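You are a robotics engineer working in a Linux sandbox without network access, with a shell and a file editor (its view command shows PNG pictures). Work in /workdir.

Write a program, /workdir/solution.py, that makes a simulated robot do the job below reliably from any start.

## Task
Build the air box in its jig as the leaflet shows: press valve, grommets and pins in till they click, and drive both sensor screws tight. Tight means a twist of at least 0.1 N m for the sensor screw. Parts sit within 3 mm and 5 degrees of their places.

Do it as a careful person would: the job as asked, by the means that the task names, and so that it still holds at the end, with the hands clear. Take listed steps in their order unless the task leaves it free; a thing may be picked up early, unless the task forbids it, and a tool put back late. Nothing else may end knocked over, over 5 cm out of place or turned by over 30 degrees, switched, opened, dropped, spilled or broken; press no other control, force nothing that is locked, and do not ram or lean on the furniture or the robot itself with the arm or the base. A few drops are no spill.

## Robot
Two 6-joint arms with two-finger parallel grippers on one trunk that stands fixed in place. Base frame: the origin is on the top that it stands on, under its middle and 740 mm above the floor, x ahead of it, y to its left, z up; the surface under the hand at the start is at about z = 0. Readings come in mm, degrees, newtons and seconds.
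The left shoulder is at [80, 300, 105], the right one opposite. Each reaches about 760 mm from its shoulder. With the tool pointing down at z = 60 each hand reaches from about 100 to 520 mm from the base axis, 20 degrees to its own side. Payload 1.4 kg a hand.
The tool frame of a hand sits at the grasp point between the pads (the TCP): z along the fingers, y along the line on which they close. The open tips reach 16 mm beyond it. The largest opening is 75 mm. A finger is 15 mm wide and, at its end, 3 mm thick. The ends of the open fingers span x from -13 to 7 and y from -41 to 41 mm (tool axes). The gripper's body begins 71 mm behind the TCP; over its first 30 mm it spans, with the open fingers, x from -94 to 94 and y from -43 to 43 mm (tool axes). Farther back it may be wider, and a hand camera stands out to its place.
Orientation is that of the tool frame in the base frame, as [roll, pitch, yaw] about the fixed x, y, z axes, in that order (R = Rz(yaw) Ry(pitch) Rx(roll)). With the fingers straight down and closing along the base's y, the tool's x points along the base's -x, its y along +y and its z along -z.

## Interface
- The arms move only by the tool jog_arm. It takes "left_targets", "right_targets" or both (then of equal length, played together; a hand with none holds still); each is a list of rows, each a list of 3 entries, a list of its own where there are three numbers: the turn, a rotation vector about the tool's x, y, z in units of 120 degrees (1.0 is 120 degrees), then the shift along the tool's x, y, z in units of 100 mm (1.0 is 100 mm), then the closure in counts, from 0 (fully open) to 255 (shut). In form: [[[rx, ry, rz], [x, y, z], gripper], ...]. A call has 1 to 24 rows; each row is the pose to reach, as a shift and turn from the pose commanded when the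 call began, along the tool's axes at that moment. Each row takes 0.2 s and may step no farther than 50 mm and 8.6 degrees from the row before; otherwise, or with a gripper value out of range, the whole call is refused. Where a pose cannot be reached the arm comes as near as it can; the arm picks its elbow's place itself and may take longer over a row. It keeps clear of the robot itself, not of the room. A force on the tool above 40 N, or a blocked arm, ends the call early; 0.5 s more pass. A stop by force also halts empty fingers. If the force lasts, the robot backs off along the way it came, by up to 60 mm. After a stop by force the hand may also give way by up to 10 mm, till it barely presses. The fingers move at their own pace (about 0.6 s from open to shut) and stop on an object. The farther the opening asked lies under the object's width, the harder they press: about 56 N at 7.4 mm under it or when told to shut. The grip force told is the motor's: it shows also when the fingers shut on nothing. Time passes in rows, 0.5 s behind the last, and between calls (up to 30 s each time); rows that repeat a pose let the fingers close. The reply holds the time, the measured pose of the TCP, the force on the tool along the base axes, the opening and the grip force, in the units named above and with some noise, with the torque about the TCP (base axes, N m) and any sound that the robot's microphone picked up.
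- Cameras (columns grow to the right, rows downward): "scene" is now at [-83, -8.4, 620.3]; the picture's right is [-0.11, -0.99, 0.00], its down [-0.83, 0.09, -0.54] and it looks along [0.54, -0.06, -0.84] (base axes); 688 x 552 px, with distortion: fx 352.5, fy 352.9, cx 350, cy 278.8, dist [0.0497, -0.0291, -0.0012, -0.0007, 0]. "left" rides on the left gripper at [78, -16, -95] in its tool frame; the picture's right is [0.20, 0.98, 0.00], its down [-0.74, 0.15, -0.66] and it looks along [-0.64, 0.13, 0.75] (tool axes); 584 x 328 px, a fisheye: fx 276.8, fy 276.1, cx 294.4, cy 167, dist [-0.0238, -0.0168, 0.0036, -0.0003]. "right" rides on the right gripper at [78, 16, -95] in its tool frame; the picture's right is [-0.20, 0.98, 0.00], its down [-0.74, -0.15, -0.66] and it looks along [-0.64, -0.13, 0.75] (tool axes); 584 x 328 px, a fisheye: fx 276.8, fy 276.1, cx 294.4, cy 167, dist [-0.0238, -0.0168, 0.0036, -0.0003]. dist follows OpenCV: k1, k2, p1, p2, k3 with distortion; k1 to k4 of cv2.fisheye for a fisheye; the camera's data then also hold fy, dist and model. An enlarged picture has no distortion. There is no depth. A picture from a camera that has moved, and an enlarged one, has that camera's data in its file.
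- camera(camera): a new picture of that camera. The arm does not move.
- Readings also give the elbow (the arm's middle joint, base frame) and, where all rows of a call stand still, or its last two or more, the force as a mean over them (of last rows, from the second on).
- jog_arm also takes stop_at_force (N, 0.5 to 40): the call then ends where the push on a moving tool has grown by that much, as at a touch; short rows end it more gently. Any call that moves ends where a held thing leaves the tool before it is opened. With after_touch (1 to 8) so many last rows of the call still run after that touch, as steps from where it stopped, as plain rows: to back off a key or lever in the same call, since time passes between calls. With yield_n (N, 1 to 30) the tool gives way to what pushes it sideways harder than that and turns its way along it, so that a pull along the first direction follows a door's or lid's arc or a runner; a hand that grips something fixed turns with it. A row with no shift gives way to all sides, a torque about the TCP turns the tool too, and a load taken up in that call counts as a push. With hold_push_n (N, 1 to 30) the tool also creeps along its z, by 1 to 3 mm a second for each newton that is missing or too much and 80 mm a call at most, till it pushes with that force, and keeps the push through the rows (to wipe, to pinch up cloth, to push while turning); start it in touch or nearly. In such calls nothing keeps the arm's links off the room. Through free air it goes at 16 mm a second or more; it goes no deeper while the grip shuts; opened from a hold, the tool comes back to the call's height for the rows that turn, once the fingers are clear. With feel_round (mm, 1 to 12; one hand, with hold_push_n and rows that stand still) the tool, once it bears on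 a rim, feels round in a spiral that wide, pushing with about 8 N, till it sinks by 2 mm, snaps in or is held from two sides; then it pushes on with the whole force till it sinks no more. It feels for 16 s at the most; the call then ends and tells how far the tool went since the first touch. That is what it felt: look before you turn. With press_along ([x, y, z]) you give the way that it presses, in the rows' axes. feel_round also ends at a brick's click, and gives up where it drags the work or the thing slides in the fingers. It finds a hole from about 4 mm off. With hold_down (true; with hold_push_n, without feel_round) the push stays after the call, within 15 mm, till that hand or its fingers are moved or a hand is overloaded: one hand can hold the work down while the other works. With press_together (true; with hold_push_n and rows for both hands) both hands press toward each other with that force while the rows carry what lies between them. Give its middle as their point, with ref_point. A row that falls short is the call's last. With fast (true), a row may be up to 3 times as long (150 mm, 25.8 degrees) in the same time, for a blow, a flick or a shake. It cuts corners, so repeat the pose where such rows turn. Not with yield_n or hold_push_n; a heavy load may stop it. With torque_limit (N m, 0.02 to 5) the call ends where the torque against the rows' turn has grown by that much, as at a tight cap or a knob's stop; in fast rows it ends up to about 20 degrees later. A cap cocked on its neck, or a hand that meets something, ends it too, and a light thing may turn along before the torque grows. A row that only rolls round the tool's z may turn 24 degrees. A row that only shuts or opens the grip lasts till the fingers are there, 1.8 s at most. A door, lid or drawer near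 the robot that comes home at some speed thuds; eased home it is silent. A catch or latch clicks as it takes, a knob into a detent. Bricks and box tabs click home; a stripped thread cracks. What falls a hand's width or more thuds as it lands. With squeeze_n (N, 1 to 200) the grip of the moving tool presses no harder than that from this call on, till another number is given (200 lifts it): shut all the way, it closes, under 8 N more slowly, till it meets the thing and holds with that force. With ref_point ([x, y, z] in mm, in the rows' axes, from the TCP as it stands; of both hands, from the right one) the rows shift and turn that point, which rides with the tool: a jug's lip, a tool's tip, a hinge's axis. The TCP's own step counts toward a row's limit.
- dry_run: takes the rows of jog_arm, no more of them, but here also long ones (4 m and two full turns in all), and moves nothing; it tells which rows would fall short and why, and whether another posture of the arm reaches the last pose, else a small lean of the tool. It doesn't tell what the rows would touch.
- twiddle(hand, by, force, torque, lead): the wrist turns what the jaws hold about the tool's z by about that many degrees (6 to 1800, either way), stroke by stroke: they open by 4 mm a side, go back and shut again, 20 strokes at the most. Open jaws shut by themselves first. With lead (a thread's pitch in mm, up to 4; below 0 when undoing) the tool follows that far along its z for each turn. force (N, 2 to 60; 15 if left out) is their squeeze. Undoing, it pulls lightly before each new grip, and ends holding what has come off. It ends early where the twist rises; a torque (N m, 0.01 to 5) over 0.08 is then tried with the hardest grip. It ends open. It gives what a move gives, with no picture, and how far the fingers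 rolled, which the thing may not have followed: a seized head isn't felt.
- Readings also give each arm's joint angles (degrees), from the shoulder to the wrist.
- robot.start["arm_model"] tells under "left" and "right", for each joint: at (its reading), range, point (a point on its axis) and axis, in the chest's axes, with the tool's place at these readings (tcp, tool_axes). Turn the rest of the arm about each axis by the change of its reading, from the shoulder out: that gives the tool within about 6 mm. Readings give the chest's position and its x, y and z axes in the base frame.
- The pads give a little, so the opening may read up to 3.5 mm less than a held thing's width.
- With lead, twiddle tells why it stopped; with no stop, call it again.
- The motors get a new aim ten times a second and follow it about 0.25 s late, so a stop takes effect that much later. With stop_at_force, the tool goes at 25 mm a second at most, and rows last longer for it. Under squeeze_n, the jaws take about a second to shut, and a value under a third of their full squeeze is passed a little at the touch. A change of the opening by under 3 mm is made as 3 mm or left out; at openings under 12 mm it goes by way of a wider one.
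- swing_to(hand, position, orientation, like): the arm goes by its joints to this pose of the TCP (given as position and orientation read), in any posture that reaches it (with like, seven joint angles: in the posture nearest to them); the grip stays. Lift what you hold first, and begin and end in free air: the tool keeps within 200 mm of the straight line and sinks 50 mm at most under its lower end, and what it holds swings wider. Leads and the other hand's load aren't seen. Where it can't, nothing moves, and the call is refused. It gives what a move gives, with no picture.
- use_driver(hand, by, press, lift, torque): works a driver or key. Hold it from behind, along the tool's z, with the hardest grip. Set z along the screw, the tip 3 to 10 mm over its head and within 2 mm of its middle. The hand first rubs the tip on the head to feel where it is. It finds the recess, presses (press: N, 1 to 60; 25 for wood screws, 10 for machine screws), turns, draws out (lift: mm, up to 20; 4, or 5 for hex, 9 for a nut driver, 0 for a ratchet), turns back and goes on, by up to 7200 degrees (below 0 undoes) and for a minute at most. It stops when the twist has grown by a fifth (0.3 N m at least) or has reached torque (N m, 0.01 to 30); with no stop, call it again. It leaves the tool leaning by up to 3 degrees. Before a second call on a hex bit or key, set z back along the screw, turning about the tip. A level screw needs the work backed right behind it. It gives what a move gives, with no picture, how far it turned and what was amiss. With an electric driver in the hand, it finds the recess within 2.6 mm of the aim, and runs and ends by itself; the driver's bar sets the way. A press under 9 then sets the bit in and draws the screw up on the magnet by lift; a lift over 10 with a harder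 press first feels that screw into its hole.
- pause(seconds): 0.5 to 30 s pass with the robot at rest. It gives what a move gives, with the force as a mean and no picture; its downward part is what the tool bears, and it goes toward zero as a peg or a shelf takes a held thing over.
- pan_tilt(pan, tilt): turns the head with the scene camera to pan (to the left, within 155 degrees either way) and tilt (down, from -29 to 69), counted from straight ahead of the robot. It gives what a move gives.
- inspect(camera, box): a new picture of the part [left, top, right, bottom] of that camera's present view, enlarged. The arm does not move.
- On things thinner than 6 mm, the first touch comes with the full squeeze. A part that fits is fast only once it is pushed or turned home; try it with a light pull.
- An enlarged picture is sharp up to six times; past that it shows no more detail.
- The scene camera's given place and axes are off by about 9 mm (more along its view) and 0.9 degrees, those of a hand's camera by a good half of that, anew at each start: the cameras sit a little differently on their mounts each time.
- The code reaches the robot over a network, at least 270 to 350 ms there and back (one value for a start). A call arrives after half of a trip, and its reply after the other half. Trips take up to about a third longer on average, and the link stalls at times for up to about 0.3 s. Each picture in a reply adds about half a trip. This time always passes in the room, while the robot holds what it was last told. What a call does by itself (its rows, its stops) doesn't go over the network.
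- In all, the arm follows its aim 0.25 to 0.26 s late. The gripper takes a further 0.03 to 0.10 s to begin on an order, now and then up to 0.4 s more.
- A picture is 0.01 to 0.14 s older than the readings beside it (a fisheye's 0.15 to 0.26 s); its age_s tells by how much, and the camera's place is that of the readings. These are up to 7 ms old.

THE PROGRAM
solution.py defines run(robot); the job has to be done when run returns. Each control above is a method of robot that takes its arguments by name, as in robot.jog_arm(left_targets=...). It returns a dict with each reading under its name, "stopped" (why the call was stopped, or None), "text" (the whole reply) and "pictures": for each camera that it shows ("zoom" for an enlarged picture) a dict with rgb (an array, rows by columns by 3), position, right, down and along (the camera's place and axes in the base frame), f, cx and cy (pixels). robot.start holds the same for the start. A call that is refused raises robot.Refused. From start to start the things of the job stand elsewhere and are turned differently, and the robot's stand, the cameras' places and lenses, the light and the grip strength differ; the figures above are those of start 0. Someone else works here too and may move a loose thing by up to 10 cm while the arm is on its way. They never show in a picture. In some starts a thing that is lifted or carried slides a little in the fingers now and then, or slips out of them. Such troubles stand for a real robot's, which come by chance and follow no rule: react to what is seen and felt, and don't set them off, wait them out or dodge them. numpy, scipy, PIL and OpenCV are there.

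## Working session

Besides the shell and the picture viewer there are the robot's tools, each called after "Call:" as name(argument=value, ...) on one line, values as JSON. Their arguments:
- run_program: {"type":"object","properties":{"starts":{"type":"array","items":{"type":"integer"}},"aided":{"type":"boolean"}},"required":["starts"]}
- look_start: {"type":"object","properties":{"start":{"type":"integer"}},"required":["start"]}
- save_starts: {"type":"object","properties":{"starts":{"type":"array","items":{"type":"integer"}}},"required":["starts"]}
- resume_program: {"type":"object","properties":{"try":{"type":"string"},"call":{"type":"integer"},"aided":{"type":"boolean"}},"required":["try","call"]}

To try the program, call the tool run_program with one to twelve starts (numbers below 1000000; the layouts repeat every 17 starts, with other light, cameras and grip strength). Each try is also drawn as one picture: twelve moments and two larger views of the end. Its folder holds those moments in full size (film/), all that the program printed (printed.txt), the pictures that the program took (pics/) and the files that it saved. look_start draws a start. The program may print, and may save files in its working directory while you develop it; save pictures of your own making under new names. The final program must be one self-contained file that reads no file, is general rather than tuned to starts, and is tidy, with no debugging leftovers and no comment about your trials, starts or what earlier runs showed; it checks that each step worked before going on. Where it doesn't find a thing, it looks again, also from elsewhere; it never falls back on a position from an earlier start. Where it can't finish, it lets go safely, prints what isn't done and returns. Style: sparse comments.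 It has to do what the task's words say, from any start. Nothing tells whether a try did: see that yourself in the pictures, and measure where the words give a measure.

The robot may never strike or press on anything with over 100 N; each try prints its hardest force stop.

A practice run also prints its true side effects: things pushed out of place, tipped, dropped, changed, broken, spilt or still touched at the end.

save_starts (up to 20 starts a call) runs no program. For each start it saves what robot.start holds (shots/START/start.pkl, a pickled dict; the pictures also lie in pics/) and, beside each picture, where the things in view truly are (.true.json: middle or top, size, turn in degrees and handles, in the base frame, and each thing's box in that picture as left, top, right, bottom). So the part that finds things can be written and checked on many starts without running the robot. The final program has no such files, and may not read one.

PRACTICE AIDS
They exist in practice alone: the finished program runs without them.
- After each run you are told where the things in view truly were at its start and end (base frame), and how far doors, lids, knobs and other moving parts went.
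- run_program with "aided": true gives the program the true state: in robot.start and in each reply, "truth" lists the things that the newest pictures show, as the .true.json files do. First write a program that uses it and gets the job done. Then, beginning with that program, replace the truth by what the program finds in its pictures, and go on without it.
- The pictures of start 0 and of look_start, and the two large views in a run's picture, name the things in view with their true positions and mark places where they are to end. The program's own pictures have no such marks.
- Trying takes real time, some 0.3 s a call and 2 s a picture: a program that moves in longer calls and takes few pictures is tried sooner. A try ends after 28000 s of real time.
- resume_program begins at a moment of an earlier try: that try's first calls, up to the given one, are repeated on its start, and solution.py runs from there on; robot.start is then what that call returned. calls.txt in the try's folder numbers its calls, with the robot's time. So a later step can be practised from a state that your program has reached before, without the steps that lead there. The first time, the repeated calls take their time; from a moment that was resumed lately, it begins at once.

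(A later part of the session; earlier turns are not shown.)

View /workdir/pics/m.png

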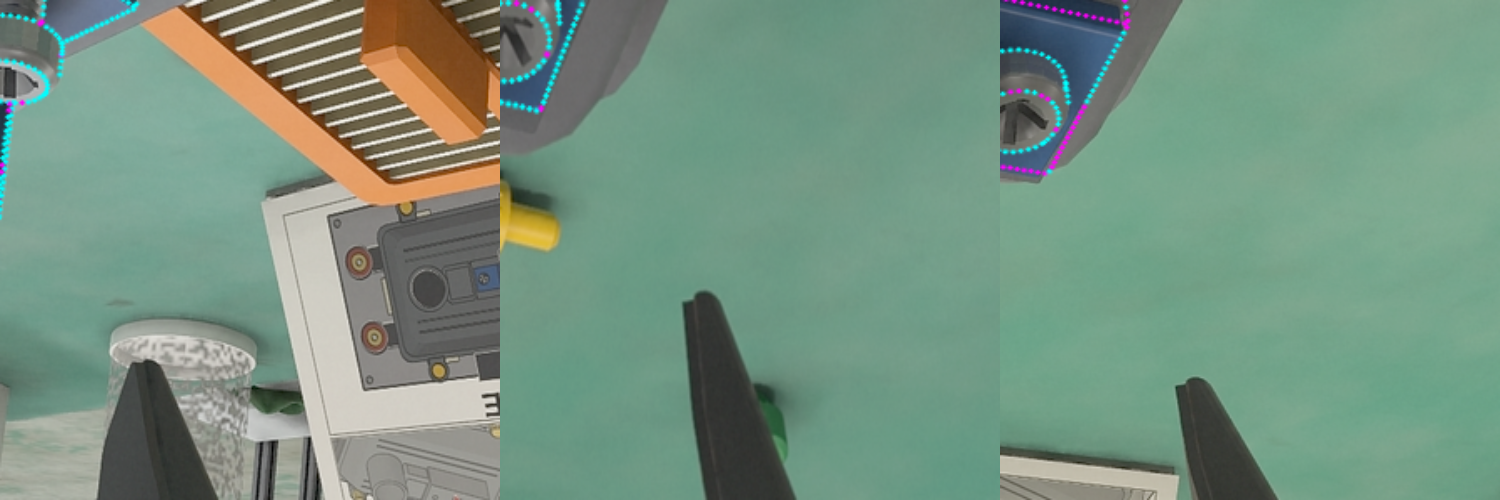

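```bash
cd /workdir; wc src/*.py; cat src/h_hands.py
```

```text
   104    335   2300 src/a_geom.py
   145    856   6726 src/b_shape.py
   183   1127   7553 src/c_models.py
   246   1608  12279 src/d_vision.py
   341   2256  16932 src/e_arm.py
   374   2943  20583 src/f_plan.py
   309   1979  16869 src/g_find.py
   599   3931  32291 src/h_hands.py
   296   1463  13524 src/i_job.py
  2597  16498 129057 total


# ---------------------------------------------------------------- seeing and moving with a hand

SURE = spread((.3, .3, .2, .1, .1, .1))
FIRM = .13


class Lost(Setback):
    """A part is not where it was thought to be."""

    def __init__(self, part):
        super().__init__(f'the {part.kind} is not where it was')
        self.part = part


class Cramped(Setback):
    """There is no room for the hand."""


class Hunch:
    """What a held part may be off by against its seat, most of all along the camera's ray, as weighted samples."""

    def __init__(self, seat, ray, doubt, chance):
        doubt = doubt * chance.choice((1, 2), (3000, 1), p=(.8, .2))
        self.errors = doubt * (chance.normal(0, .8, (3000, 3)) + chance.normal(0, 1.8, (3000, 1)) * ray)
        self.seat, self.weights = seat, np.full(3000, 1 / 3000)

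    def best_aim(self):
        """The shift that is likeliest to find the seat, and how unsure its height is."""
        hits = distance.cdist(self.errors[:500, :2], self.errors[:, :2]) < self.seat.mouth - .3
        shares = hits[np.argmax(hits @ self.weights)] * self.weights
        error = np.average(self.errors, 0, shares)
        return -error, math.sqrt(np.average((self.errors[:, 2] - error[2]) ** 2, 0, shares))

    def enters(self, off):
        return .01 + .9 * expit((self.seat.mouth - norm((self.errors + off)[:, :2], axis=1)) / .3)

    def weigh(self, likelihoods):
        total = self.weights @ likelihoods
        self.weights = self.weights * likelihoods / total
        return total

    def felt(self, off, stop):
        """Takes in where the part came to rest; gives the chance that it is in its seat, no higher than stop."""
        heights, depth = self.errors[:, 2] + off[2], self.seat.depth

        def anywhere(low, high):
            return expit((heights - low) * 2) * expit((high - heights) * 2) / (high - low)

        inside = self.enters(off) * anywhere(-2, stop)
        caught = .3 * np.exp(-.6 * (heights - depth) ** 2) + .3 * anywhere(stop, depth + 2) + 3e-4
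        return self.weights @ inside / self.weigh(inside + (1 - .9 * self.enters(off)) * caught)


class Hand(Arm):
    """An arm that knows the bench."""

    def __init__(self, robot, name, bench):
        super().__init__(robot, name)
        self.bench, self.is_parked, self.grey = bench, False, np.zeros(3)
        self.handicap = {kind: np.zeros(len(grips.poses)) for kind, grips in GRIPS.items()}
        self.grip = self.taken = self.grip_width = self.source = None
        self.chance = np.random.default_rng(1)

    def call(self, control, **arguments):
        try:
            super().call(control, **arguments)
        except Stopped as stop:
            if self.held and 'left the tool' in str(stop):
                self.lose()
            raise

    def lose(self):
        part, self.held = self.held, None
        raise Lost(part)

    def around(self):
        """All that may hide something from the camera."""
        if self.held:
            self.held.T = self.T @ self.grip
        return self.bench.things + [Thing(fingers_shape(self.width), self.T)]

    def load(self):
        if self.held:
            shape = self.held.shape
            return apply(self.grip, shape.points[::1 + len(shape.points) // 150])

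    def high(self, azimuth):
        """A posture above all things, as near to this azimuth as the pole allows."""
        return np.array([self.side * max(self.side * azimuth, -40), -5, 85, 65, 0, 0.])

    def travel(self, goal, opening=None, then=()):
        """Goes to these readings along a way that is clear, provided that the postures then are allowed as well."""
        if np.isnan([goal, *then]).any():
            raise Setback('out of reach')
        if self.is_parked:
            self.is_parked = False
            self.play([self.high(self.q[0]), self.high(goal[0])])
        widest = max(self.width, opening or 0)
        chain = route(self, self.q, goal, self.bench.ground(self.held), widest, self.load())
        if chain is None:
            raise Setback('no clear way')
        pace = 26 if self.held and self.held.kind in LARGE else 38

        def eased(length):
            t = np.linspace(0, 1, math.ceil(length / pace + 2.5) + 1)[1:]
            ramp = min(.5, 2.5 / len(t))
            return length * np.interp(t, *zip(*[(u, np.clip(u, 0, ramp) ** 2 / (2 * ramp) + np.clip(u - ramp, 0, None)
                                                 - np.clip(u - 1 + ramp, 0, None) ** 2 / (2 * ramp))
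                                                for u in np.linspace(0, 1, 50)])) / (1 - ramp)

        path = resample(chain, eased)[0]
        self.check(np.array([*path[::-1 - len(path) // 12][::-1], *then]), widest)
        self.steer(path, rest=3, opening=opening)

    def rise(self, height):
        self.steer(climb(self, self.q, np.linspace(0, height, 5)[1:])[1:])

    def park(self):
        """Swings the arm out of the head's view."""
        if not self.is_parked:
            try:
                self.travel(self.high(self.q[0]))
            except Setback:
                self.rise(80)
            self.play([self.high(self.q[0]), self.high(145 * self.side), np.array([145 * self.side, 25, 60, 85, 0, 0])])
            self.is_parked = True

    def find_eye(self, views):
        """Where the camera sits on the hand, from how the open fingers show in it."""
        fingers = Thing(fingers_shape(self.width), inv(self.eye))
        fingers.cov = spread((8, 8, 12, .7, .7, .7))
        for view in views:
            view.T = pose()
        if len(views) == 1:
            starts = []
            for depth in range(-20, 21, 4):
                fingers.T = shifted(inv(self.given_eye), inv(self.given_eye)[:3, 3] * depth / 125)
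                points, tangents = views[0].visible(fingers, (), 200)
                shifts = np.c_[grid(16, 1.), np.zeros(len(grid(16, 1.)))]
                scores = views[0].scores(apply(fingers.T, points), tangents @ fingers.T[:3, :3].T, shifts, 3)
                starts.append((scores.max(), shifted(fingers.T, shifts[scores.argmax()])))
            fit_best(views[0], fingers, (), [T for _, T in sorted(starts, key=lambda s: -s[0])[:4]])
        fingers.T = pose(fingers.T[:3, 3], inv(self.given_eye)[:3, :3])
        refine([(view, fingers) for view in views], [fingers], (), (3, 2, 1.5, 1, 1))
        self.eye = inv(fingers.T)
        return views[-1].support(fingers)[0]

    def landmarks(self, view, others, unsure=()):
        return [t for t in self.bench.all(*PLATES, *LARGE) + [t for t in self.bench.fitted if t.kind == 'sensor']
                if t is not self.held and t not in unsure and len(view.visible(t, others)[0]) > 30]

    def lock_on(self, view, others, unsure):
        """Brings the camera near to its true pose, from several starts unless one of them fits well."""
        start, results = view.T, []
        view.cov = view.cov + spread((1.5, 1.5, 1.5, .25, .25, .25))
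        doubt = math.sqrt(np.linalg.eigvalsh(view.cov[3:, 3:]).max())
        for k, view.T in enumerate([start] + scattered(start, .6 * view.cov, 8)):
            marks = self.landmarks(view, others, unsure)
            if marks:
                if k:
                    aim_view(view, marks, others, 4 * doubt + .5, np.linspace(-2, 2, 5) * min(doubt, 2.5))
                refine([(view, t) for t in marks], [view], others, (8, 5, 5, 3, 3, 1.5)[2 * (doubt < .7):] + (1.5,), [start])
                scores = np.array([view.support(t, others, 1.5 + (doubt > .7)) for t in marks])
                results.append((np.average(scores[:, 0], weights=scores[:, 1] + 1) + .02 * (k == 0), view.T))
            if not results or max(r[0] for r in results) > (.65 if k > 1 else .72 if k else .85):
                break
        view.T = max(results, key=lambda r: r[0])[1] if results else start

    def locate(self, view, others, unsure=()):
        """Fits the camera and the large things in view to one another; gives those that were seen."""
        view.T, view.cov, _ = self.camera()
        prior = view.T
        self.lock_on(view, others, unsure)
        if self.calibrated:
            self.P[self.LOCAL, self.LOCAL] += np.diag(between(prior, view.T) ** 2) / 2
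        view.cov, marks = self.camera()[1], self.landmarks(view, others, unsure)
        while marks:
            free = [view] + marks
            before = [x.T for x in free]
            cov = refine([(view, t) for t in marks], free, others, means=[prior] + before[1:])
            seen = [t for t in marks if view.support(t, others)[0] > .45]
            if len(seen) == len(marks):
                self.learn(view.T, cov[:6, :6])
                for k, t in enumerate(marks, 1):
                    t.cov = cov[6 * k:6 * k + 6, 6 * k:6 * k + 6] * .9 + .1 * t.cov + .3 * SURE
                break
            for x, T in zip(free, before):
                x.T = T
            marks = seen
        view.T = self.camera()[0]
        return marks

    def outlooks(self, points, farthest):
        """Postures high over the bench, and which of the points the camera would have before it in each."""
        q = self.chance.uniform((-60, -10, 60, 35, -40, -90), (100, 50, 140, 82, 40, 90), (3000, 6)) * (self.side, 1, 1, 1, 1, 1)
        q = q[self.bench.ground().clearance(self, q, OPEN, care=3) > 45]
        cameras = self.frames(q)[-1] @ self.eye
        p = (points - cameras[:, None, :3, 3]) @ cameras[:, :3, :3]
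        return q, (norm(p[..., :2], axis=2) < .5 * p[..., 2]) & (p[..., 2] < farthest)

    def calibrate(self):
        """Looks at the large things from several postures, until the hand's true place is known."""
        views, good = [], 0
        q, shown = self.outlooks(np.vstack([apply(t.T, t.shape.points[::len(t.shape.points) // 40])
                                            for t in self.bench.all(*PLATES, *LARGE)]), 430)
        counts = np.sort(shown.sum(1))[::-1]
        q = q[np.argsort(-shown.sum(1))[:np.clip(np.sum(counts > .4 * counts[0]), 12, 150)]]
        for _ in range(9):
            gains = [np.linalg.slogdet(J @ self.P @ J.T + SURE)[1] for J in (self.model(x)[1] for x in q)]
            k = np.argmax(gains - norm(q - self.q, axis=1) / 80)
            self.travel(q[k], OPEN)
            q = np.delete(q, k, 0)
            view = self.picture(self.T[:3, 3])
            if self.find_eye(views + [view]) > .5:
                views.append(view)
                good += bool(self.locate(view, self.around()))
            if good >= 4:
                self.calibrated = True
                return
        raise Setback(f'the {self.name} hand does not find itself in its pictures')

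    def look(self, *unsure, near=None):
        """Fits the hand's place and its load's to a picture, and to an enlarged one of a small load or of a point."""
        view = self.picture(self.T[:3, 3])
        self.grey = grey_point(view, self.grey)
        if self.held and self.held.kind in SMALL:
            near = apply(self.T @ self.grip, self.held.shape.middle)
        if near is not None:
            self.locate(view, self.around(), unsure)
            view = self.picture(near, 45)
        if self.held:
            self.see_grip(view)
        self.locate(view, self.around(), unsure)
        return view

    def sweep(self, points):
        """Looks for the missing small parts at these points; gives the points that the hand cannot see."""
        q, shown = self.outlooks(points, 330)
        worth = np.ones(len(points))
        while (shown @ worth).max(initial=0) > 6 and any(map(self.bench.missing, SMALL)):
            k = np.argmax(shown @ worth / (1 + norm(q - self.q, axis=1) / 300))
            self.travel(q[k], OPEN)
            view, others = self.look(), self.around()
            self.bench.find_table(from_above(view, coloured(view, 'mat', self.grey)))
            self.bench.find_small([view], self.picture, self.grey, others[-1:])
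            worth[shown[k]] *= .4 * hidden(view.T[:3, 3], points[shown[k]], others)
            shown[k] = False
        return points[worth > 0]

    def see_grip(self, view):
        """Finds how the load sits between the fingers, starting from how it was taken."""
        part, others = self.held, self.around()
        if self.width < self.grip_width - 4.5:
            self.lose()
        if len(view.visible(part, others)[0]) < .6 * len(view.visible(part, others[-1:])[0]):
            return
        between_pads, part.T = self.T @ pose(PAD, rx(-90)), self.T @ self.taken
        before, lever, ray = part.T, carried(part.T[:3, 3] - apply(self.T, PAD)), unit(part.middle - view.T[:3, 3])
        # Seen end on, a round part shows little of how it leans.
        free = .1 if part.kind in HEADS and abs(ray @ before[:3, 2]) > .9 else 1
        part.cov = lever @ spread(np.r_[1.5, .7, 1.5, free * np.array([1.5, 3, 1.5])], self.T) @ lever.T
        starts = [before] + best_of(search(view, part, others, 3, (-3 * free, 0, 3 * free), 2, between_pads), 2)
        support = near = fit_best(view, part, others, starts, .005)
        if support < .7:
            best, part.T = part.T, before
            turns = np.arange(-60, 61, 3 if part.kind in LARGE else 6) if free == 1 else [0]
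            support = fit_best(view, part, others, best_of(search(view, part, others, 12, turns, 5, between_pads), 5))
            if support < near + .15:
                support, part.T = near, best
        if support > (.68 if part.kind in LARGE and support == near else .5):
            moved = part.middle - apply(before, part.shape.middle)
            slid = norm(np.r_[np.cross(ray, moved), between(before, part.T)[3:] / 2]) > 3.5
            if part.kind not in LARGE and not slid:
                # One picture tells little of how far away a small thing is.
                part.T = shifted(part.T, -.8 * (ray @ moved) * ray)
            self.grip = inv(self.T) @ part.T
            self.taken = self.grip if slid else self.taken
        self.around()

    def see_part(self, part):
        """Finds a loose part again near where it was; tells whether it lies much as was thought."""
        view = self.look(part, near=part.middle if part.kind == 'screw' else None)
        others, large, before = self.around(), part.kind in LARGE, part.T
        part.cov = spread((3, 3, 1, .3, .3, 2) if large else (3, 3, .6, 1.5, 1.5, 8))
        upright = part.kind in HEADS and abs(part.T[2, 2]) > .95
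        turns = [0] if upright else (-4, -2, 0, 2, 4) if large else range(-30, 31, 6)
        support = fit_best(view, part, others, best_of(search(view, part, others, 10, turns, 3), 3))
        if support < .8 and not large:
            rival, match = self.bench.match(view, part.kind, view.project(apply(before, part.shape.middle)),
< truncated lines 303-342 >
...se (3, 6), (3.5, 9)):
                part.T = raised(home @ tip @ pose(R=rot(rz(way) @ (tilt, 0, 0))) @ inv(tip), height)
                found += search(view, part, others, 1.5 if round_ else 3)
            lever = carried(-tip[:3, 3])
            part.cov = lever @ spread((.7, .7, 2, 4, 4, .1) if round_ else (2, 2, 3, 4, 4, 2)) @ lever.T
            leaning = fit_best(view, part, others, best_of(found, 6))
            support, part.T = (leaning, part.T) if leaning > support + .12 else (support, straight)
        if support > .5 and (part.kind in ('housing', 'cover', 'screw')
                             or self.bench.colour_share(view, part, self.grey, others) > .3):
            return True
        part.T = before
        return False

    def tool_for(self, part, T, G, width, push=0., lift=30., slack=3.5, like=None):
        """The best tool pose for holding a part by the grip G with the part at T; one much like a known one will do."""
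        grips = Grips([(G, width, 0.)], GRIPS[part.kind].angles)
        tools = T @ grips.turns @ G
        changes = np.array([norm(between(self.T if like is None else like, tool)) for tool in tools])
        if like is not None and changes.min() < 7:
            return tools[changes.argmin()]
        costs = grip_costs(self, part.kind, T, self.bench.ground(part), push, lift, grips, slack)[0]
        if not np.isfinite(costs.min()):
            raise Cramped(f'no room for the hand at the {part.kind}')
        return tools[np.argmin(costs + changes * (.001 if like is None else .2))]

    def way_in(self, part, tool, width):
        """The tool's pose, shifted aside if need be, and the opening that keep the fingers farthest from a part."""
        spares = opening_for(part.kind, width) - width - np.array([0, 3.5, 7])
        gaps, tools, openings = map(np.array, zip(*[
            (gap, tool @ pose((0, side * (spare / 2 - gap), 0)), width + spare)
            for spare in spares for gap in np.linspace(spare / 2, .4, 6) for side in (1, -1)]))
        ground, q = self.bench.ground(part), self.reach(tools)
        k = np.argmax(gaps - sum(9 * ~(ground.clearance(self, q, openings, care=care) > -3) for care in (0, -1)))
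        return tools[k], openings[k]

    def pick(self, part, k, slack):
        """Takes a part up by its k-th grip, unless it turns out to lie otherwise than planned."""
        G, width = GRIPS[part.kind].poses[k], GRIPS[part.kind].widths[k]
        tool = self.tool_for(part, part.T, G, width, slack=slack)
        above = max(30, apply(part.T, part.shape.corners)[:, 2].max() + 12 - apply(tool, TIP)[:, 2].min())
        self.travel(climb(self, self.joints(tool), [above])[1], opening_for(part.kind, width), [self.joints(tool)])
        if not self.see_part(part):
            return
        tool, opening = self.way_in(part, self.tool_for(part, part.T, G, width, slack=slack, like=tool), width)
        self.line(raised(tool, above - 16), opening=opening)
        self.settle(raised(tool, above - 16), weights=np.diag([1, 1, .3, .3, .3, .3]), within=1, tries=2)
        self.line(tool, 7)
        self.settle(tool, weights=np.diag([1, 1, 1, .3, .3, .3]), within=1, tries=2)
        off = between(inv(G), inv(self.T) @ tool @ inv(G)) * (1, 0, 1, 0, 1, 0)
        self.shut()
        if not width - 4 < self.width < width + 3:
            self.let_go()
            raise Lost(part)
        self.held, self.grip_width, self.source = part, width, part.T
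        self.grip = self.taken = nudged(inv(G), off)
        self.rise(28)
        self.look()

    def shut(self):
        """Shuts the fingers; their knock on a thin wall may stop the call."""
        try:
            self.fingers(0)
        except Stopped:
            self.fingers(0)

    def let_go(self, rise=30):
        part, self.held = self.held, None
        if part:
            part.T = self.T @ self.grip
        self.bench.jostle()
        self.play([self.q + self.lag(0)] * 3, [self.opening] * 2 + [max(self.width + 7, 12)])
        self.rise(rise)

    def set_down(self, T):
        part = self.held
        tool = self.tool_for(part, T, inv(self.grip), self.grip_width)
        self.travel(self.joints(raised(tool, 22)), then=[self.joints(tool)])
        self.look()
        tool = self.tool_for(part, T, inv(self.grip), self.grip_width, like=tool)
        self.line(raised(tool, 5), 8)
        self.settle(raised(tool, 5), weights=np.diag([.3, .3, 1, .4, .4, .1]), within=1, tries=2)
        self.line(raised(tool, -1), 3)
        self.let_go()
        part.T = T

    def insert(self, host, seat, goal):
        """Feels the held part into its seat, presses it as hard as the grip allows and lets go; tells whether it clicked."""
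        part, place, self.sounds = self.held, inv(host.T) @ goal, ''
        tool = self.tool_for(part, goal, inv(self.grip), self.grip_width, seat.push, seat.lift)
        self.travel(self.joints(raised(tool, seat.lift)), then=[self.joints(tool)])
        for doubt in (1, 1.4, 1.8):
            for first in (True, False):
                self.look()
                tool = self.tool_for(part, host.T @ place, inv(self.grip), self.grip_width, lift=seat.depth + 3, like=tool)
                if first:
                    self.line(raised(tool, seat.depth + 7), 8)
            if self.feel_way(tool, seat, host.T[:3, 1] * (-1 if seat.at[1] > 0 else 1), doubt):
                self.let_go(min(seat.lift + 10, 30))
                return self.clicked
            self.bench.jostle()
            self.line(raised(tool, seat.depth + 9), free=False)
        raise Setback(f'the {part.kind} does not go in')

    def feel_way(self, tool, seat, inward, doubt):
        """Tries the held part at the likeliest places round the tool's pose at home; tells whether it went in.

        Where the picture leaves its height open, a long shank first touches the face beside the hole.
        """
        tip = apply(self.grip, (0, 0, self.held.shape.corners[:, 2].min()))
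        hunch = Hunch(seat, tool[:3, :3] @ unit(tip - self.eye[:3, 3]), doubt, self.chance)

        def off():
            return apply(self.T, tip) - apply(tool, tip) + .6 * UP

        for attempt in range(8):
            shift, unsure = hunch.best_aim()
            beside = not attempt and (seat.kind == 'screw' or seat.kind == 'pin' and unsure > 1.2)
            aim = shifted(tool, shift + beside * 6.5 * inward)
            if seat.kind == 'housing':
                self.cant_in(aim, seat.depth)
            else:
                self.tap(aim, tip, seat.depth, unsure)
            tapped, small = off(), seat.kind in SMALL
            if not small and tapped[2] - shift[2] < seat.depth - 2:
                with suppress(Stopped):
                    self.line(raised(aim, -1), 5, free=False)
            if beside:
                self.stir(aim, tip, 1, 2.5, 0)
            for turn in range(6 * (not beside and (small or off()[2] - shift[2] > seat.stop))):
                height = off()[2] - shift[2]
                self.stir(aim, tip, np.clip(height + 1.5, 1, 7), 2.5 * small, 1.5 if seat.push else 1.1)
                now = off()[2] - shift[2]
                if self.clicked or now < 1.2 or now > height - 2 and (turn or seat.push or now > seat.depth - 2):
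                    break
            likely = hunch.felt(off(), seat.stop)
            if seat.push and likely > .15 and not self.clicked:
                if not self.press(aim, tip, seat.push):
                    return False
            if self.clicked or likely > (.9 if small else .5):
                return True
            hunch.weigh(1 - .9 * hunch.enters(tapped))
        return False

    @property
    def clicked(self):
        return bool(re.search('snap|click', self.sounds))

    def tap(self, tool, tip, depth, unsure):
        """Brings the held part over the mouth of its seat, and lowers it a little way in with one joint alone."""
        kind, over = self.held.kind, 4 + 1.3 * unsure
        q = self.joints(raised(tool, depth - 1))
        rate = jacobian(self.frames(q), apply(tool, tip))[2, 1]
        above = self.model(q + (0, over / rate, 0, 0, 0, 0))[0]
        self.line(above, 4, free=self.T[2, 3] > above[2, 3] - 2)
        self.settle(above, tip, np.diag([1, 1, .25, 1, 1, 1.3] if kind in LARGE else [1, 1, .25, .2, .2, .02 if kind in HEADS else .4]),
                    .6, 4)
        sink = (apply(tool, tip)[2] + depth - 4.5 - .7 * unsure - apply(self.T, tip)[2]) / rate
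        with suppress(Stopped):
            self.steer([self.q + (0, sink * k / 4, 0, 0, 0, 0) for k in (1, 2, 3, 4)], free=False)

    def cant_in(self, tool, depth):
        """Lowers a held box corner first between its stops, pushes it into that corner and levels it."""
        box = tool @ self.grip

        def canted(x, y, share=1.):
            return box @ pose(R=rot((-5 * share * y, 3 * share * x, 0))) @ inv(self.grip)

        corner = max(itertools.product((-1, 1), repeat=2),
                     key=lambda c: min(leeway(self.reach(raised(canted(*c), depth + 12))), 10) + 4 * self.chance.random())
        way = box[:3, :2] @ corner
        above = shifted(canted(*corner), (depth + 12) * UP - 4.5 * way)
        self.line(above, 4)
        self.settle(above, self.grip[:3, 3], np.diag([1, 1, .25, 1, 1, 1.3]), 1, 3)
        push = wind_up(self.frames(self.q), way, box[:3, 3])
        with suppress(Stopped):
            self.line(raised(above, -15), 4, free=False)
            self.line(shifted(canted(*corner), (depth - 4) * UP + 2 * way), 1.5, free=False, push=push)
            self.line(shifted(tool, (depth - 9) * UP + 1.5 * way), 1, free=False, push=push)

    def stir(self, tool, tip, sink, force, sway):
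        """Lowers a point of the tool and bears down on it, while a sideways force goes round to free it from edges."""
        point = apply(self.T, tip)
        start = shifted(tool, point - apply(tool, tip))
        path = [self.joints(raised(start, -sink * min(k / 8, 1))) for k in range(1, 12)]
        forces = [rz(50 * k) @ (sway * (k < 9), 0, -force) for k in range(11)]
        with suppress(Stopped):
            self.steer(path, rest=1, free=False, push=wind_up(self.frames(self.q), np.array(forces), point))

    def press(self, tool, tip, most):
        """Pushes a point of the tool down, harder and harder, until something clicks; tells whether it kept its footing."""
        point, home = apply(self.T, tip), apply(tool, tip)
        q = self.joints(shifted(tool, point - home - np.clip(point[2] - home[2], 0, 6) * UP))
        with suppress(Stopped):
            for force in np.linspace(0, most, math.ceil(most / 7) + 1)[1:]:
                self.steer([q], rest=3, free=False, push=wind_up(self.frames(q), -force * UP, point))
                now = apply(self.T, tip)
                footing = norm((now - point)[:2]) < 9 and now[2] > home[2] - 7
                if self.clicked or not footing:
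                    return self.clicked or footing
        return True

    def touch_for(self, part, force):
        """The cost and the pose of the shut fingers for pressing on a part's top."""
        T = pose(apply(part.T, TOPS[part.kind]))
        costs = grip_costs(self, part.kind, T, self.bench.ground(), force, 15, TOUCHES, 2.5)
        k, s = np.unravel_index(costs.argmin(), costs.shape)
        return costs[k, s], T @ TOUCHES.turns[s] @ TOUCHES.poses[k]

    def push_down(self, part, force, high):
        """Presses a part that stands this high with the shut fingers; tells whether it clicked."""
        tool = self.touch_for(part, force)[1]
        tip, self.sounds = apply(inv(tool) @ part.T, TOPS[part.kind]), ''
        self.travel(self.joints(raised(tool, 14)), 0, [self.joints(tool)])
        self.look()
        self.line(raised(tool, 4), 6)
        self.settle(raised(tool, 4), tip, np.diag([1, 1, .3, .1, .1, .1]), .8, 3)
        self.line(raised(tool, -2.5), 3, free=False)
        self.stir(tool, tip, 2, 4, 1.5)
        self.press(raised(tool, -high - 1), tip, force)
        self.bench.jostle()
        self.steer([self.q], rest=0, free=False)
        self.rise(25)
        return self.clicked

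    def turn_screw(self, cover, hole, tools, height, strokes, push):
        """Turns a screw whose head is this high over the flange, stroke by stroke; tells whether it got tight."""
        tools, middle = inv(cover.T) @ tools, len(tools) // 2
        self.travel(climb(self, self.joints(cover.T @ tools[middle]), [height + 16])[1], ROUND_SCREW)
        self.look(near=apply(cover.T, (*hole, FLANGE)))
        tools, foot = cover.T @ tools, apply(cover.T, (*hole, FLANGE))
        self.line(raised(tools[middle], height + 7))
        self.settle(raised(tools[middle], height + 7), apply(inv(tools[middle]), foot), np.diag([1, 1, .3, .3, .3, .1]), .6, 4)
        tools = tools[np.linspace(0, len(tools) - 1, math.ceil(len(tools) / 1.75)).round().astype(int)]
        level = np.array([self.joints(T) for T in tools])
        rates = np.array([[self.joints(shifted(T, v)) for T in tools] for v in np.eye(3)]) - level
        bear = np.array([wind_up(self.frames(q), -push * UP, foot) for q in level])
        sinks = (angle(tools[0, :3, 1], tools[-1, :3, 1]) - 10) / 360
        fix, trim, idle, firm, misses = np.zeros(3), -.5, None, 0, 0
        try:
            for _ in range(strokes):
                aim = (max(height - 2.8, 0) + trim) * UP
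                path = level + np.tensordot(aim + fix, rates, 1)
                if idle is None:
                    self.steer([path[len(path) // 2]], free=False)
                    self.stroke(path, ROUND_SCREW)
                    idle = self.twist
                self.stroke(path[::-1], ROUND_SCREW)
                fix = np.clip(fix - .5 * (apply(self.T @ inv(tools[0]), foot) - foot - aim), -2, 2)
                if self.stroke(path, 0, bear * (height > 5)) and 7 < self.width < 11.5:
                    firm = firm + 1 if height < 3 and self.twist - idle > FIRM else 0
                    height, misses = max(0, height - sinks), 0
                else:
                    trim, misses = trim + (.7 if self.width > 11 else -.7), misses + 1
                if firm == 3 or misses == 3:
                    break
            return firm == 3
        finally:
            self.steer([self.q], rest=0, free=False)
            self.fingers(ROUND_SCREW)
            self.rise(20)

    def stroke(self, path, opening, push=0.):
        """Sets the fingers to an opening and follows a path from its nearest posture on; tells whether it got through."""
        first = np.argmin(norm(path - self.q, axis=1))
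        aims = list(path + [self.lag(way) for way in np.sign(np.gradient(path, axis=0))] + push)[first:]
        eased = [path[first] + self.lag(0)] * 2
        with suppress(Stopped):
            self.play(eased + aims[1:] + aims[-1:] * 2, [min(self.opening, opening)] + [opening] * (len(aims) + 2))
            return True
```

```bash
cd /workdir; sed -n 296,345p src/h_hands.py; cat src/i_job.py
```

```text
            part.T = before
            self.bench.mistakes.append(part.middle)
            raise Lost(part)
        if large:
            self.locate(view, others)
        return angle(part.T[:3, 2], before[:3, 2]) < 15 and norm(between(before, part.T)[:3]) < 15

    def vantage(self, part, shunned=()):
        """The cost and the readings of the best posture for seeing a part from aslant, away from the shunned places."""
        T = pose(part.middle * (1, 1, 0) + (apply(part.T, part.shape.corners)[:, 2].max() + 30) * UP)
        costs = grip_costs(self, part.kind, T, self.bench.ground(), lift=0, grips=TOUCHES)
        tools = (T @ TOUCHES.turns[None] @ TOUCHES.poses[:, None])[np.isfinite(costs)]
        if not len(tools):
            return np.inf, None
        q, eyes = self.reach(tools), (tools @ self.eye)[:, :3, 3]
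        costs = (costs[np.isfinite(costs)] / 2 + np.abs([angle(eye - part.middle, UP) - 45 for eye in eyes]) / 8
                 + norm(q - self.q, axis=1) / 150 + sum(np.maximum(90 - norm(eyes - p, axis=1), 0) / 8 for p in shunned))
        points = apply(part.T, part.shape.points[::1 + len(part.shape.points) // 60])
        points = points[points[:, 2] > part.middle[2]]
        others = [t for t in self.bench.things if t is not part]
        for k, index in enumerate(np.argsort(costs)):
            costs[index] += 8 * (hidden(eyes[index], points, others).mean() if k < 40 else 1)
        return costs.min(), q[costs.argmin()]

    def gauge(self, part, home):
        """Fits a part that should be in its seat, be it high or leaning; tells whether it is there."""
        view, before = self.look(part, near=part.middle if part.kind in SMALL else None), part.T
        others, round_, screw = self.around(), part.kind in HEADS, part.kind == 'screw'
        part.T, part.cov = home, spread((.5, .5, 4, 1.5, 1.5, .1) if round_ else (1.5, 1.5, 3, 1.5, 1.5, 1.5))
        starts = [raised(home, height) for height in np.r_[0:17:1.5 if round_ else 3, -1.5:-8 * screw:-1.5]]
        starts += [] if round_ else best_of(search(view, part, others, 6, (-3, 0, 3), 2), 2)
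        support = fit_best(view, part, others, starts, .003)
        if support < .72:
            straight, found, tip = part.T, [], pose(part.shape.corners[:, 2].min() * UP)
            for way, tilt, height in itertools.product(
                    range(0, 360, 30), (10, 20, 30, 42) if screw else (10, 20) if round_ else (3, 6), (3.5, 9)):
                part.T = raised(home @ tip @ pose(R=rot(rz(way) @ (tilt, 0, 0))) @ inv(tip), height)
                found += search(view, part, others, 1.5 if round_ else 3)
            lever = carried(-tip[:3, 3])
            part.cov = lever @ spread((.7, .7, 2, 4, 4, .1) if round_ else (2, 2, 3, 4, 4, 2)) @ lever.T
            leaning = fit_best(view, part, others, best_of(found, 6))
            support, part.T = (leaning, part.T) if leaning > support + .12 else (support, straight)
        if support > .5 and (part.kind in ('housing', 'cover', 'screw')
                             or self.bench.colour_share(view, part, self.grey, others) > .3):
            return True
        part.T = before
        return False

    def tool_for(self, part, T, G, width, push=0., lift=30., slack=3.5, like=None):
        """The best tool pose for holding a part by the grip G with the part at T; one much like a known one will do."""


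# ---------------------------------------------------------------- the job

class Job:
    def __init__(self, robot):
        self.bench = Bench(robot)
        self.hands = [Hand(robot, name, self.bench) for name in ('left', 'right')]
        self.hand, self.tried, self.seated = None, set(), {}

    def steps(self):
        return ([('find the parts', self.take_stock)]
                + [(f'fit the {seat.kind}', partial(self.fit, seat)) for seat in SEATS]
                + [('tighten a screw', partial(self.tighten, seat)) for seat in SEATS if seat.kind == 'screw'])

    def persist(self, step, tries=8):
        """Does a step, starting afresh with a look at the bench whenever it goes wrong; tells whether it got done."""
        for attempt in range(tries):
            try:
                if attempt:
                    self.recover()
                    self.bench.survey()
                step()
                return True
            except Exception as setback:
                print('Setback:', setback)
                if isinstance(setback, Lost):
                    self.forget(setback.part)
        return False

    def forget(self, part):
        self.seated = {seat: p for seat, p in self.seated.items() if p is not part}
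        self.bench.things = [t for t in self.bench.things if t is not part]
        self.bench.fitted = list(self.seated.values())

    def recover(self):
        """Puts down what is held and takes both arms away."""
        for hand in self.hands:
            if hand.held:
                self.put_away(hand)
            hand.park()

    def finish(self):
        """Leaves the hands empty and clear, whatever else went wrong."""
        for hand in self.hands:
            for _ in range(3):
                with suppress(Exception):
                    if hand.held:
                        self.put_away(hand)
            for _ in range(3):
                with suppress(Exception):
                    hand.park()

    def put_away(self, hand):
        part = hand.held
        hand.rise(15)
        hand.look()
        ground, grips = self.bench.ground(part), Grips([(inv(hand.grip), hand.grip_width, 0.)], GRIPS[part.kind].angles)
        places = [(cost, T) for cost, T, _, _ in self.spots(part)]
        places += [(10, shifted(resting(part.kind, rz(yaw) @ part.T[:3, :3]), T[:3, 3] * (1, 1, 0)))
                   for _, T in places[::8] for yaw in (0, 45, -45, 90, -90)]
        if apply(hand.source, part.shape.corners)[:, 2].min() < 3:
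            places.append((0 if part.kind in LARGE else 12, hand.source))
        if not places:
            raise Setback('no bare place on the bench')
        hand.set_down(min(places, key=lambda p: p[0] + norm(between(part.T, p[1])) / 200
                          + grip_costs(hand, part.kind, p[1], ground, grips=grips, slack=3).min())[1])

    def use(self, hand):
        """Clears the bench for this hand; tells whether it was ready for work."""
        self.hand = hand
        for other in self.hands:
            if other is not hand:
                other.park()
        if hand.calibrated:
            return True
        hand.calibrate()
        return False

    def best_hand(self, option):
        """The hand with the cheapest (cost, plan), made ready, and its plan."""
        while True:
            (cost, plan), hand = min(((option(h), h) for h in self.hands), key=lambda o: o[0][0] + (o[1] is not self.hand))
            if not np.isfinite(cost):
                raise Setback('neither hand can get there')
            if self.use(hand):
                return hand, plan

    def watch(self, part, shunned=()):
        hand, q = self.best_hand(lambda h: h.vantage(part, shunned))
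        hand.travel(q, 30)
        return hand

    def gauge(self, part, home):
        """How far a part is off its place, as a nudge; it is lost if it is seen there from neither of two sides."""
        shunned = []
        for _ in range(2):
            hand = self.watch(part, shunned)
            if hand.gauge(part, home):
                return between(home, part.T)
            shunned.append(hand.camera()[0][:3, 3])
        raise Lost(part)

    def take_stock(self):
        self.recover()
        self.bench.survey()
        for screw in self.bench.loose('screw'):
            self.watch(screw).see_part(screw)

    def sweep(self, where):
        """Looks with the hands for missing parts, at the chosen ones of the points that are not plainly bare."""
        points = SPOTS[::3, ::3][~self.bench.mat[::3, ::3]]
        points = points[(points[:, 0] > 30) & (norm(np.abs(points[:, :2]) - (60, 300), axis=1) < 560)]
        points[:, 2] = self.bench.ground().height(points) + 6
        points = points[where(points) & (points[:, 2] < 30)]
        for hand in sorted(self.hands, key=lambda h: -h.side * self.bench.one('jig').T[1, 3]):
            if len(points) > 6 and any(map(self.bench.missing, SMALL)):
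                self.use(hand)
                points = hand.sweep(points)

    def home(self, seat):
        return self.bench.one(seat.host).T @ pose(seat.at)

    def goals(self, seat):
        """Ways into a seat: straight, and for parts with a long shank also a little tilted."""
        home, tip = self.home(seat), pose((0, 0, SHAPES[seat.kind].corners[:, 2].min()))
        tilts = [rot(rz(a) @ (6, 0, 0)) for a in range(0, 360, 45) if seat.kind in ('pin', 'screw')]
        return [(0, home, seat.push, seat.lift)] + [(9, home @ tip @ pose(R=R) @ inv(tip), seat.push, seat.lift) for R in tilts]

    def finished_box(self):
        """What is yet to stand in the jig."""
        things = {'jig': self.bench.one('jig')}
        for seat in SEATS:
            things[seat.kind] = Thing(SHAPES[seat.kind], things[seat.host].T @ pose(seat.at), seat.kind)
        return [things[kind] for kind in (*LARGE, 'sensor')]

    def stops(self, part):
        ground, large = self.bench.ground(part, extra=self.finished_box()), part.kind in LARGE
        spots = free_spots(ground, self.bench.mat, 58 if large else part.shape.radius, self.hands,
                           self.bench.one('jig').T[:2, 3], 24 if large else 7)
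        return [(release, rest) for release, rest in stops_for(part.kind, spots)
                if ground.height(points := apply(rest, part.shape.points), 2).max() < 1 and self.bench.on_table(points).all()]

    def plan(self, part, goals, slack):
        return cheapest_way(self.hands, part.kind, part.T, goals, self.stops(part), self.bench.ground(part), self.hand, slack)

    def fetch(self, parts, goals):
        """Takes up the part that is easiest to bring to one of the goals; gives the hand and that goal's pose."""
        slack = 2.5
        for _ in range(14):
            ways = [(way, part) for part in parts if (way := self.plan(part, goals(), slack))]
            if not ways and slack > 8:
                break
            if not ways:
                slack *= 2
                continue
            (_, ((hand, k, T), *later)), part = min(ways, key=lambda w: w[0][0])
            if self.use(hand):
                blame = np.exp(-.1 * (np.arange(len(hand.handicap[part.kind])) - k) ** 2)
                hand.handicap[part.kind] += 3 * blame
                with suppress(Cramped):
                    hand.pick(part, k, slack + 1)
                    hand.handicap[part.kind] -= 3 * blame
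                if hand.held and not later:
                    return hand, T
                if hand.held:
                    hand.set_down(T)
                    hand.see_part(part)
                    parts = [part]
        raise Setback(f'no way to move the {parts[0].kind}')

    def in_the_way(self):
        """The small parts that lie on the jig, or so near that the box would bar the way to them."""
        jig, box = self.bench.one('jig'), self.finished_box()
        for part in self.bench.loose(*SMALL):
            beside = np.abs(apply(inv(jig.T), part.middle)[:2]) - (148, 88)
            if np.all(beside < 8):
                yield part
            elif np.all(beside < 120):
                now, then = (min(grip_costs(hand, part.kind, part.T, ground, slack=2.5).min() for hand in self.hands)
                             for ground in (self.bench.ground(part), self.bench.ground(part, extra=box)))
                if then > now + 3:
                    yield part

    def make_room(self):
        self.sweep(lambda points: np.all(np.abs(apply(inv(self.bench.one('jig').T), points)[:, :2]) < (190, 130), 1))
        for part in list(self.in_the_way()):
            self.clear_away(part)

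    def clear_away(self, part):
        hand, T = self.fetch([part], partial(self.spots, part))
        hand.set_down(T)
        hand.see_part(part)

    def spots(self, part):
        return [(4 * (not np.allclose(release, rest)), release, 0, 30) for release, rest in self.stops(part)]

    def candidates(self, kind):
        """The loose parts of a kind, searched for if none is known."""
        if not self.bench.loose(kind):
            self.recover()
            self.bench.survey()
        if not self.bench.loose(kind) and kind in SMALL:
            self.sweep(lambda points: points[:, 0] < 660)
        if not self.bench.loose(kind):
            self.bench.mat[:] = False
            raise Setback(f'no {kind} is to be seen')
        return self.bench.loose(kind)

    def occupant(self, seat):
        """The part that an earlier attempt has left in a seat, if any."""
        part = Thing(SHAPES[seat.kind], self.home(seat), seat.kind)
        near = [t for t in self.bench.loose(seat.kind) if norm(t.middle - part.middle) < 25]
        if seat not in self.tried or not (near or self.bench.missing(seat.kind)):
            return None
        before = self.bench.things
        self.bench.things = [t for t in before if t not in near] + [part]
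        try:
            self.gauge(part, part.T)
            return part
        except Lost:
            self.bench.things = before
            return near[0] if near else None

    def fit(self, seat):
        if seat in self.seated:
            return
        if seat.host != 'jig' and not self.bench.all(seat.host):
            raise Setback(f'the {seat.host} is missing')
        if seat.kind == 'housing' and seat not in self.tried:
            self.make_room()
        part = self.occupant(seat)
        for attempt in range(4):
            clicked = False
            if attempt or not part:
                if part and part.kind in HEADS:
                    self.clear_away(part)
                hand, goal = self.fetch([part] if part else self.candidates(seat.kind), partial(self.goals, seat))
                part = hand.held
                self.tried.add(seat)
                clicked = hand.insert(self.bench.one(seat.host), seat, goal)
            elif norm(between(self.home(seat), part.T)[:2]) > 6:
                continue
            if self.secure(part, seat, clicked):
                self.seated[seat] = part
                return self.bench.fitted.append(part)
        raise Setback(f'the {seat.kind} is not home')

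    def secure(self, part, seat, clicked):
        """Presses on a part's top unless it has clicked, is seen to be home or lies askew; tells whether it is home."""
        for force in (28, 36, 44, 0):
            home = self.home(seat)
            if clicked and seat.push:
                part.T = home
                return True
            if seat.kind == 'filter' and home[:3, 0] @ part.T[:3, 0] < 0:
                home = home @ pose(R=rz(180))
            off = self.gauge(part, home)
            high = off[2] + norm(off[3:5]) * DEG * part.shape.radius / 2 * (seat.kind not in HEADS)
            if norm(off[:2]) > 3 or norm(off[3:5]) > 12 or abs(off[5]) > 4 and seat.kind not in HEADS:
                return False
            if high < 1.5 and not (seat.push and force == 28):
                part.T = pose(part.T[:3, 3] - off[2] * UP, rz(off[5]) @ home[:3, :3])
                part.cov = spread((.7, .7, .3, .15, .15, .4))
                return True
            if force:
                force = force if seat.push else force / 3
                hand, _ = self.best_hand(lambda h: h.touch_for(part, force))
                clicked = hand.push_down(part, force, max(off[2], 0))
        return False

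    def tighten(self, seat):
        """Turns a screw down with the fingers, checking now and then that it sinks."""
        self.fit(seat)
        screw, cover, hole = self.seated[seat], self.bench.one('cover'), seat.at[:2]
        height, push, tight = seat.at[2] - FLANGE, 5, False
        for attempt in range(14):
            before, height = height, self.gauge(screw, self.home(seat))[2] + seat.at[2] - FLANGE
            if tight and height < 1.5:
                return
            if height > 6 and 0 < attempt and before - height < .3:
                push = min(push + 2, 12)
            foot, ground = apply(cover.T, (*hole, FLANGE)), self.bench.ground(screw)
            hand, tools = self.best_hand(lambda h: widest_stroke(h, foot, ground))
            turn = 700 if height > 6 else 360 * height + 700
            tight = hand.turn_screw(cover, hole, tools, max(height, 0), math.ceil(turn / (4 * len(tools) - 10)), push)
        raise Setback('the screw does not get tight')


def run(robot):
    job = Job(robot)
    steps = job.steps()
    while steps and job.persist(steps[0][1]):
        del steps[0]
    job.finish()
    print('Not done:', ', '.join(name for name, _ in steps)) if steps else print('The air box is built.')
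```

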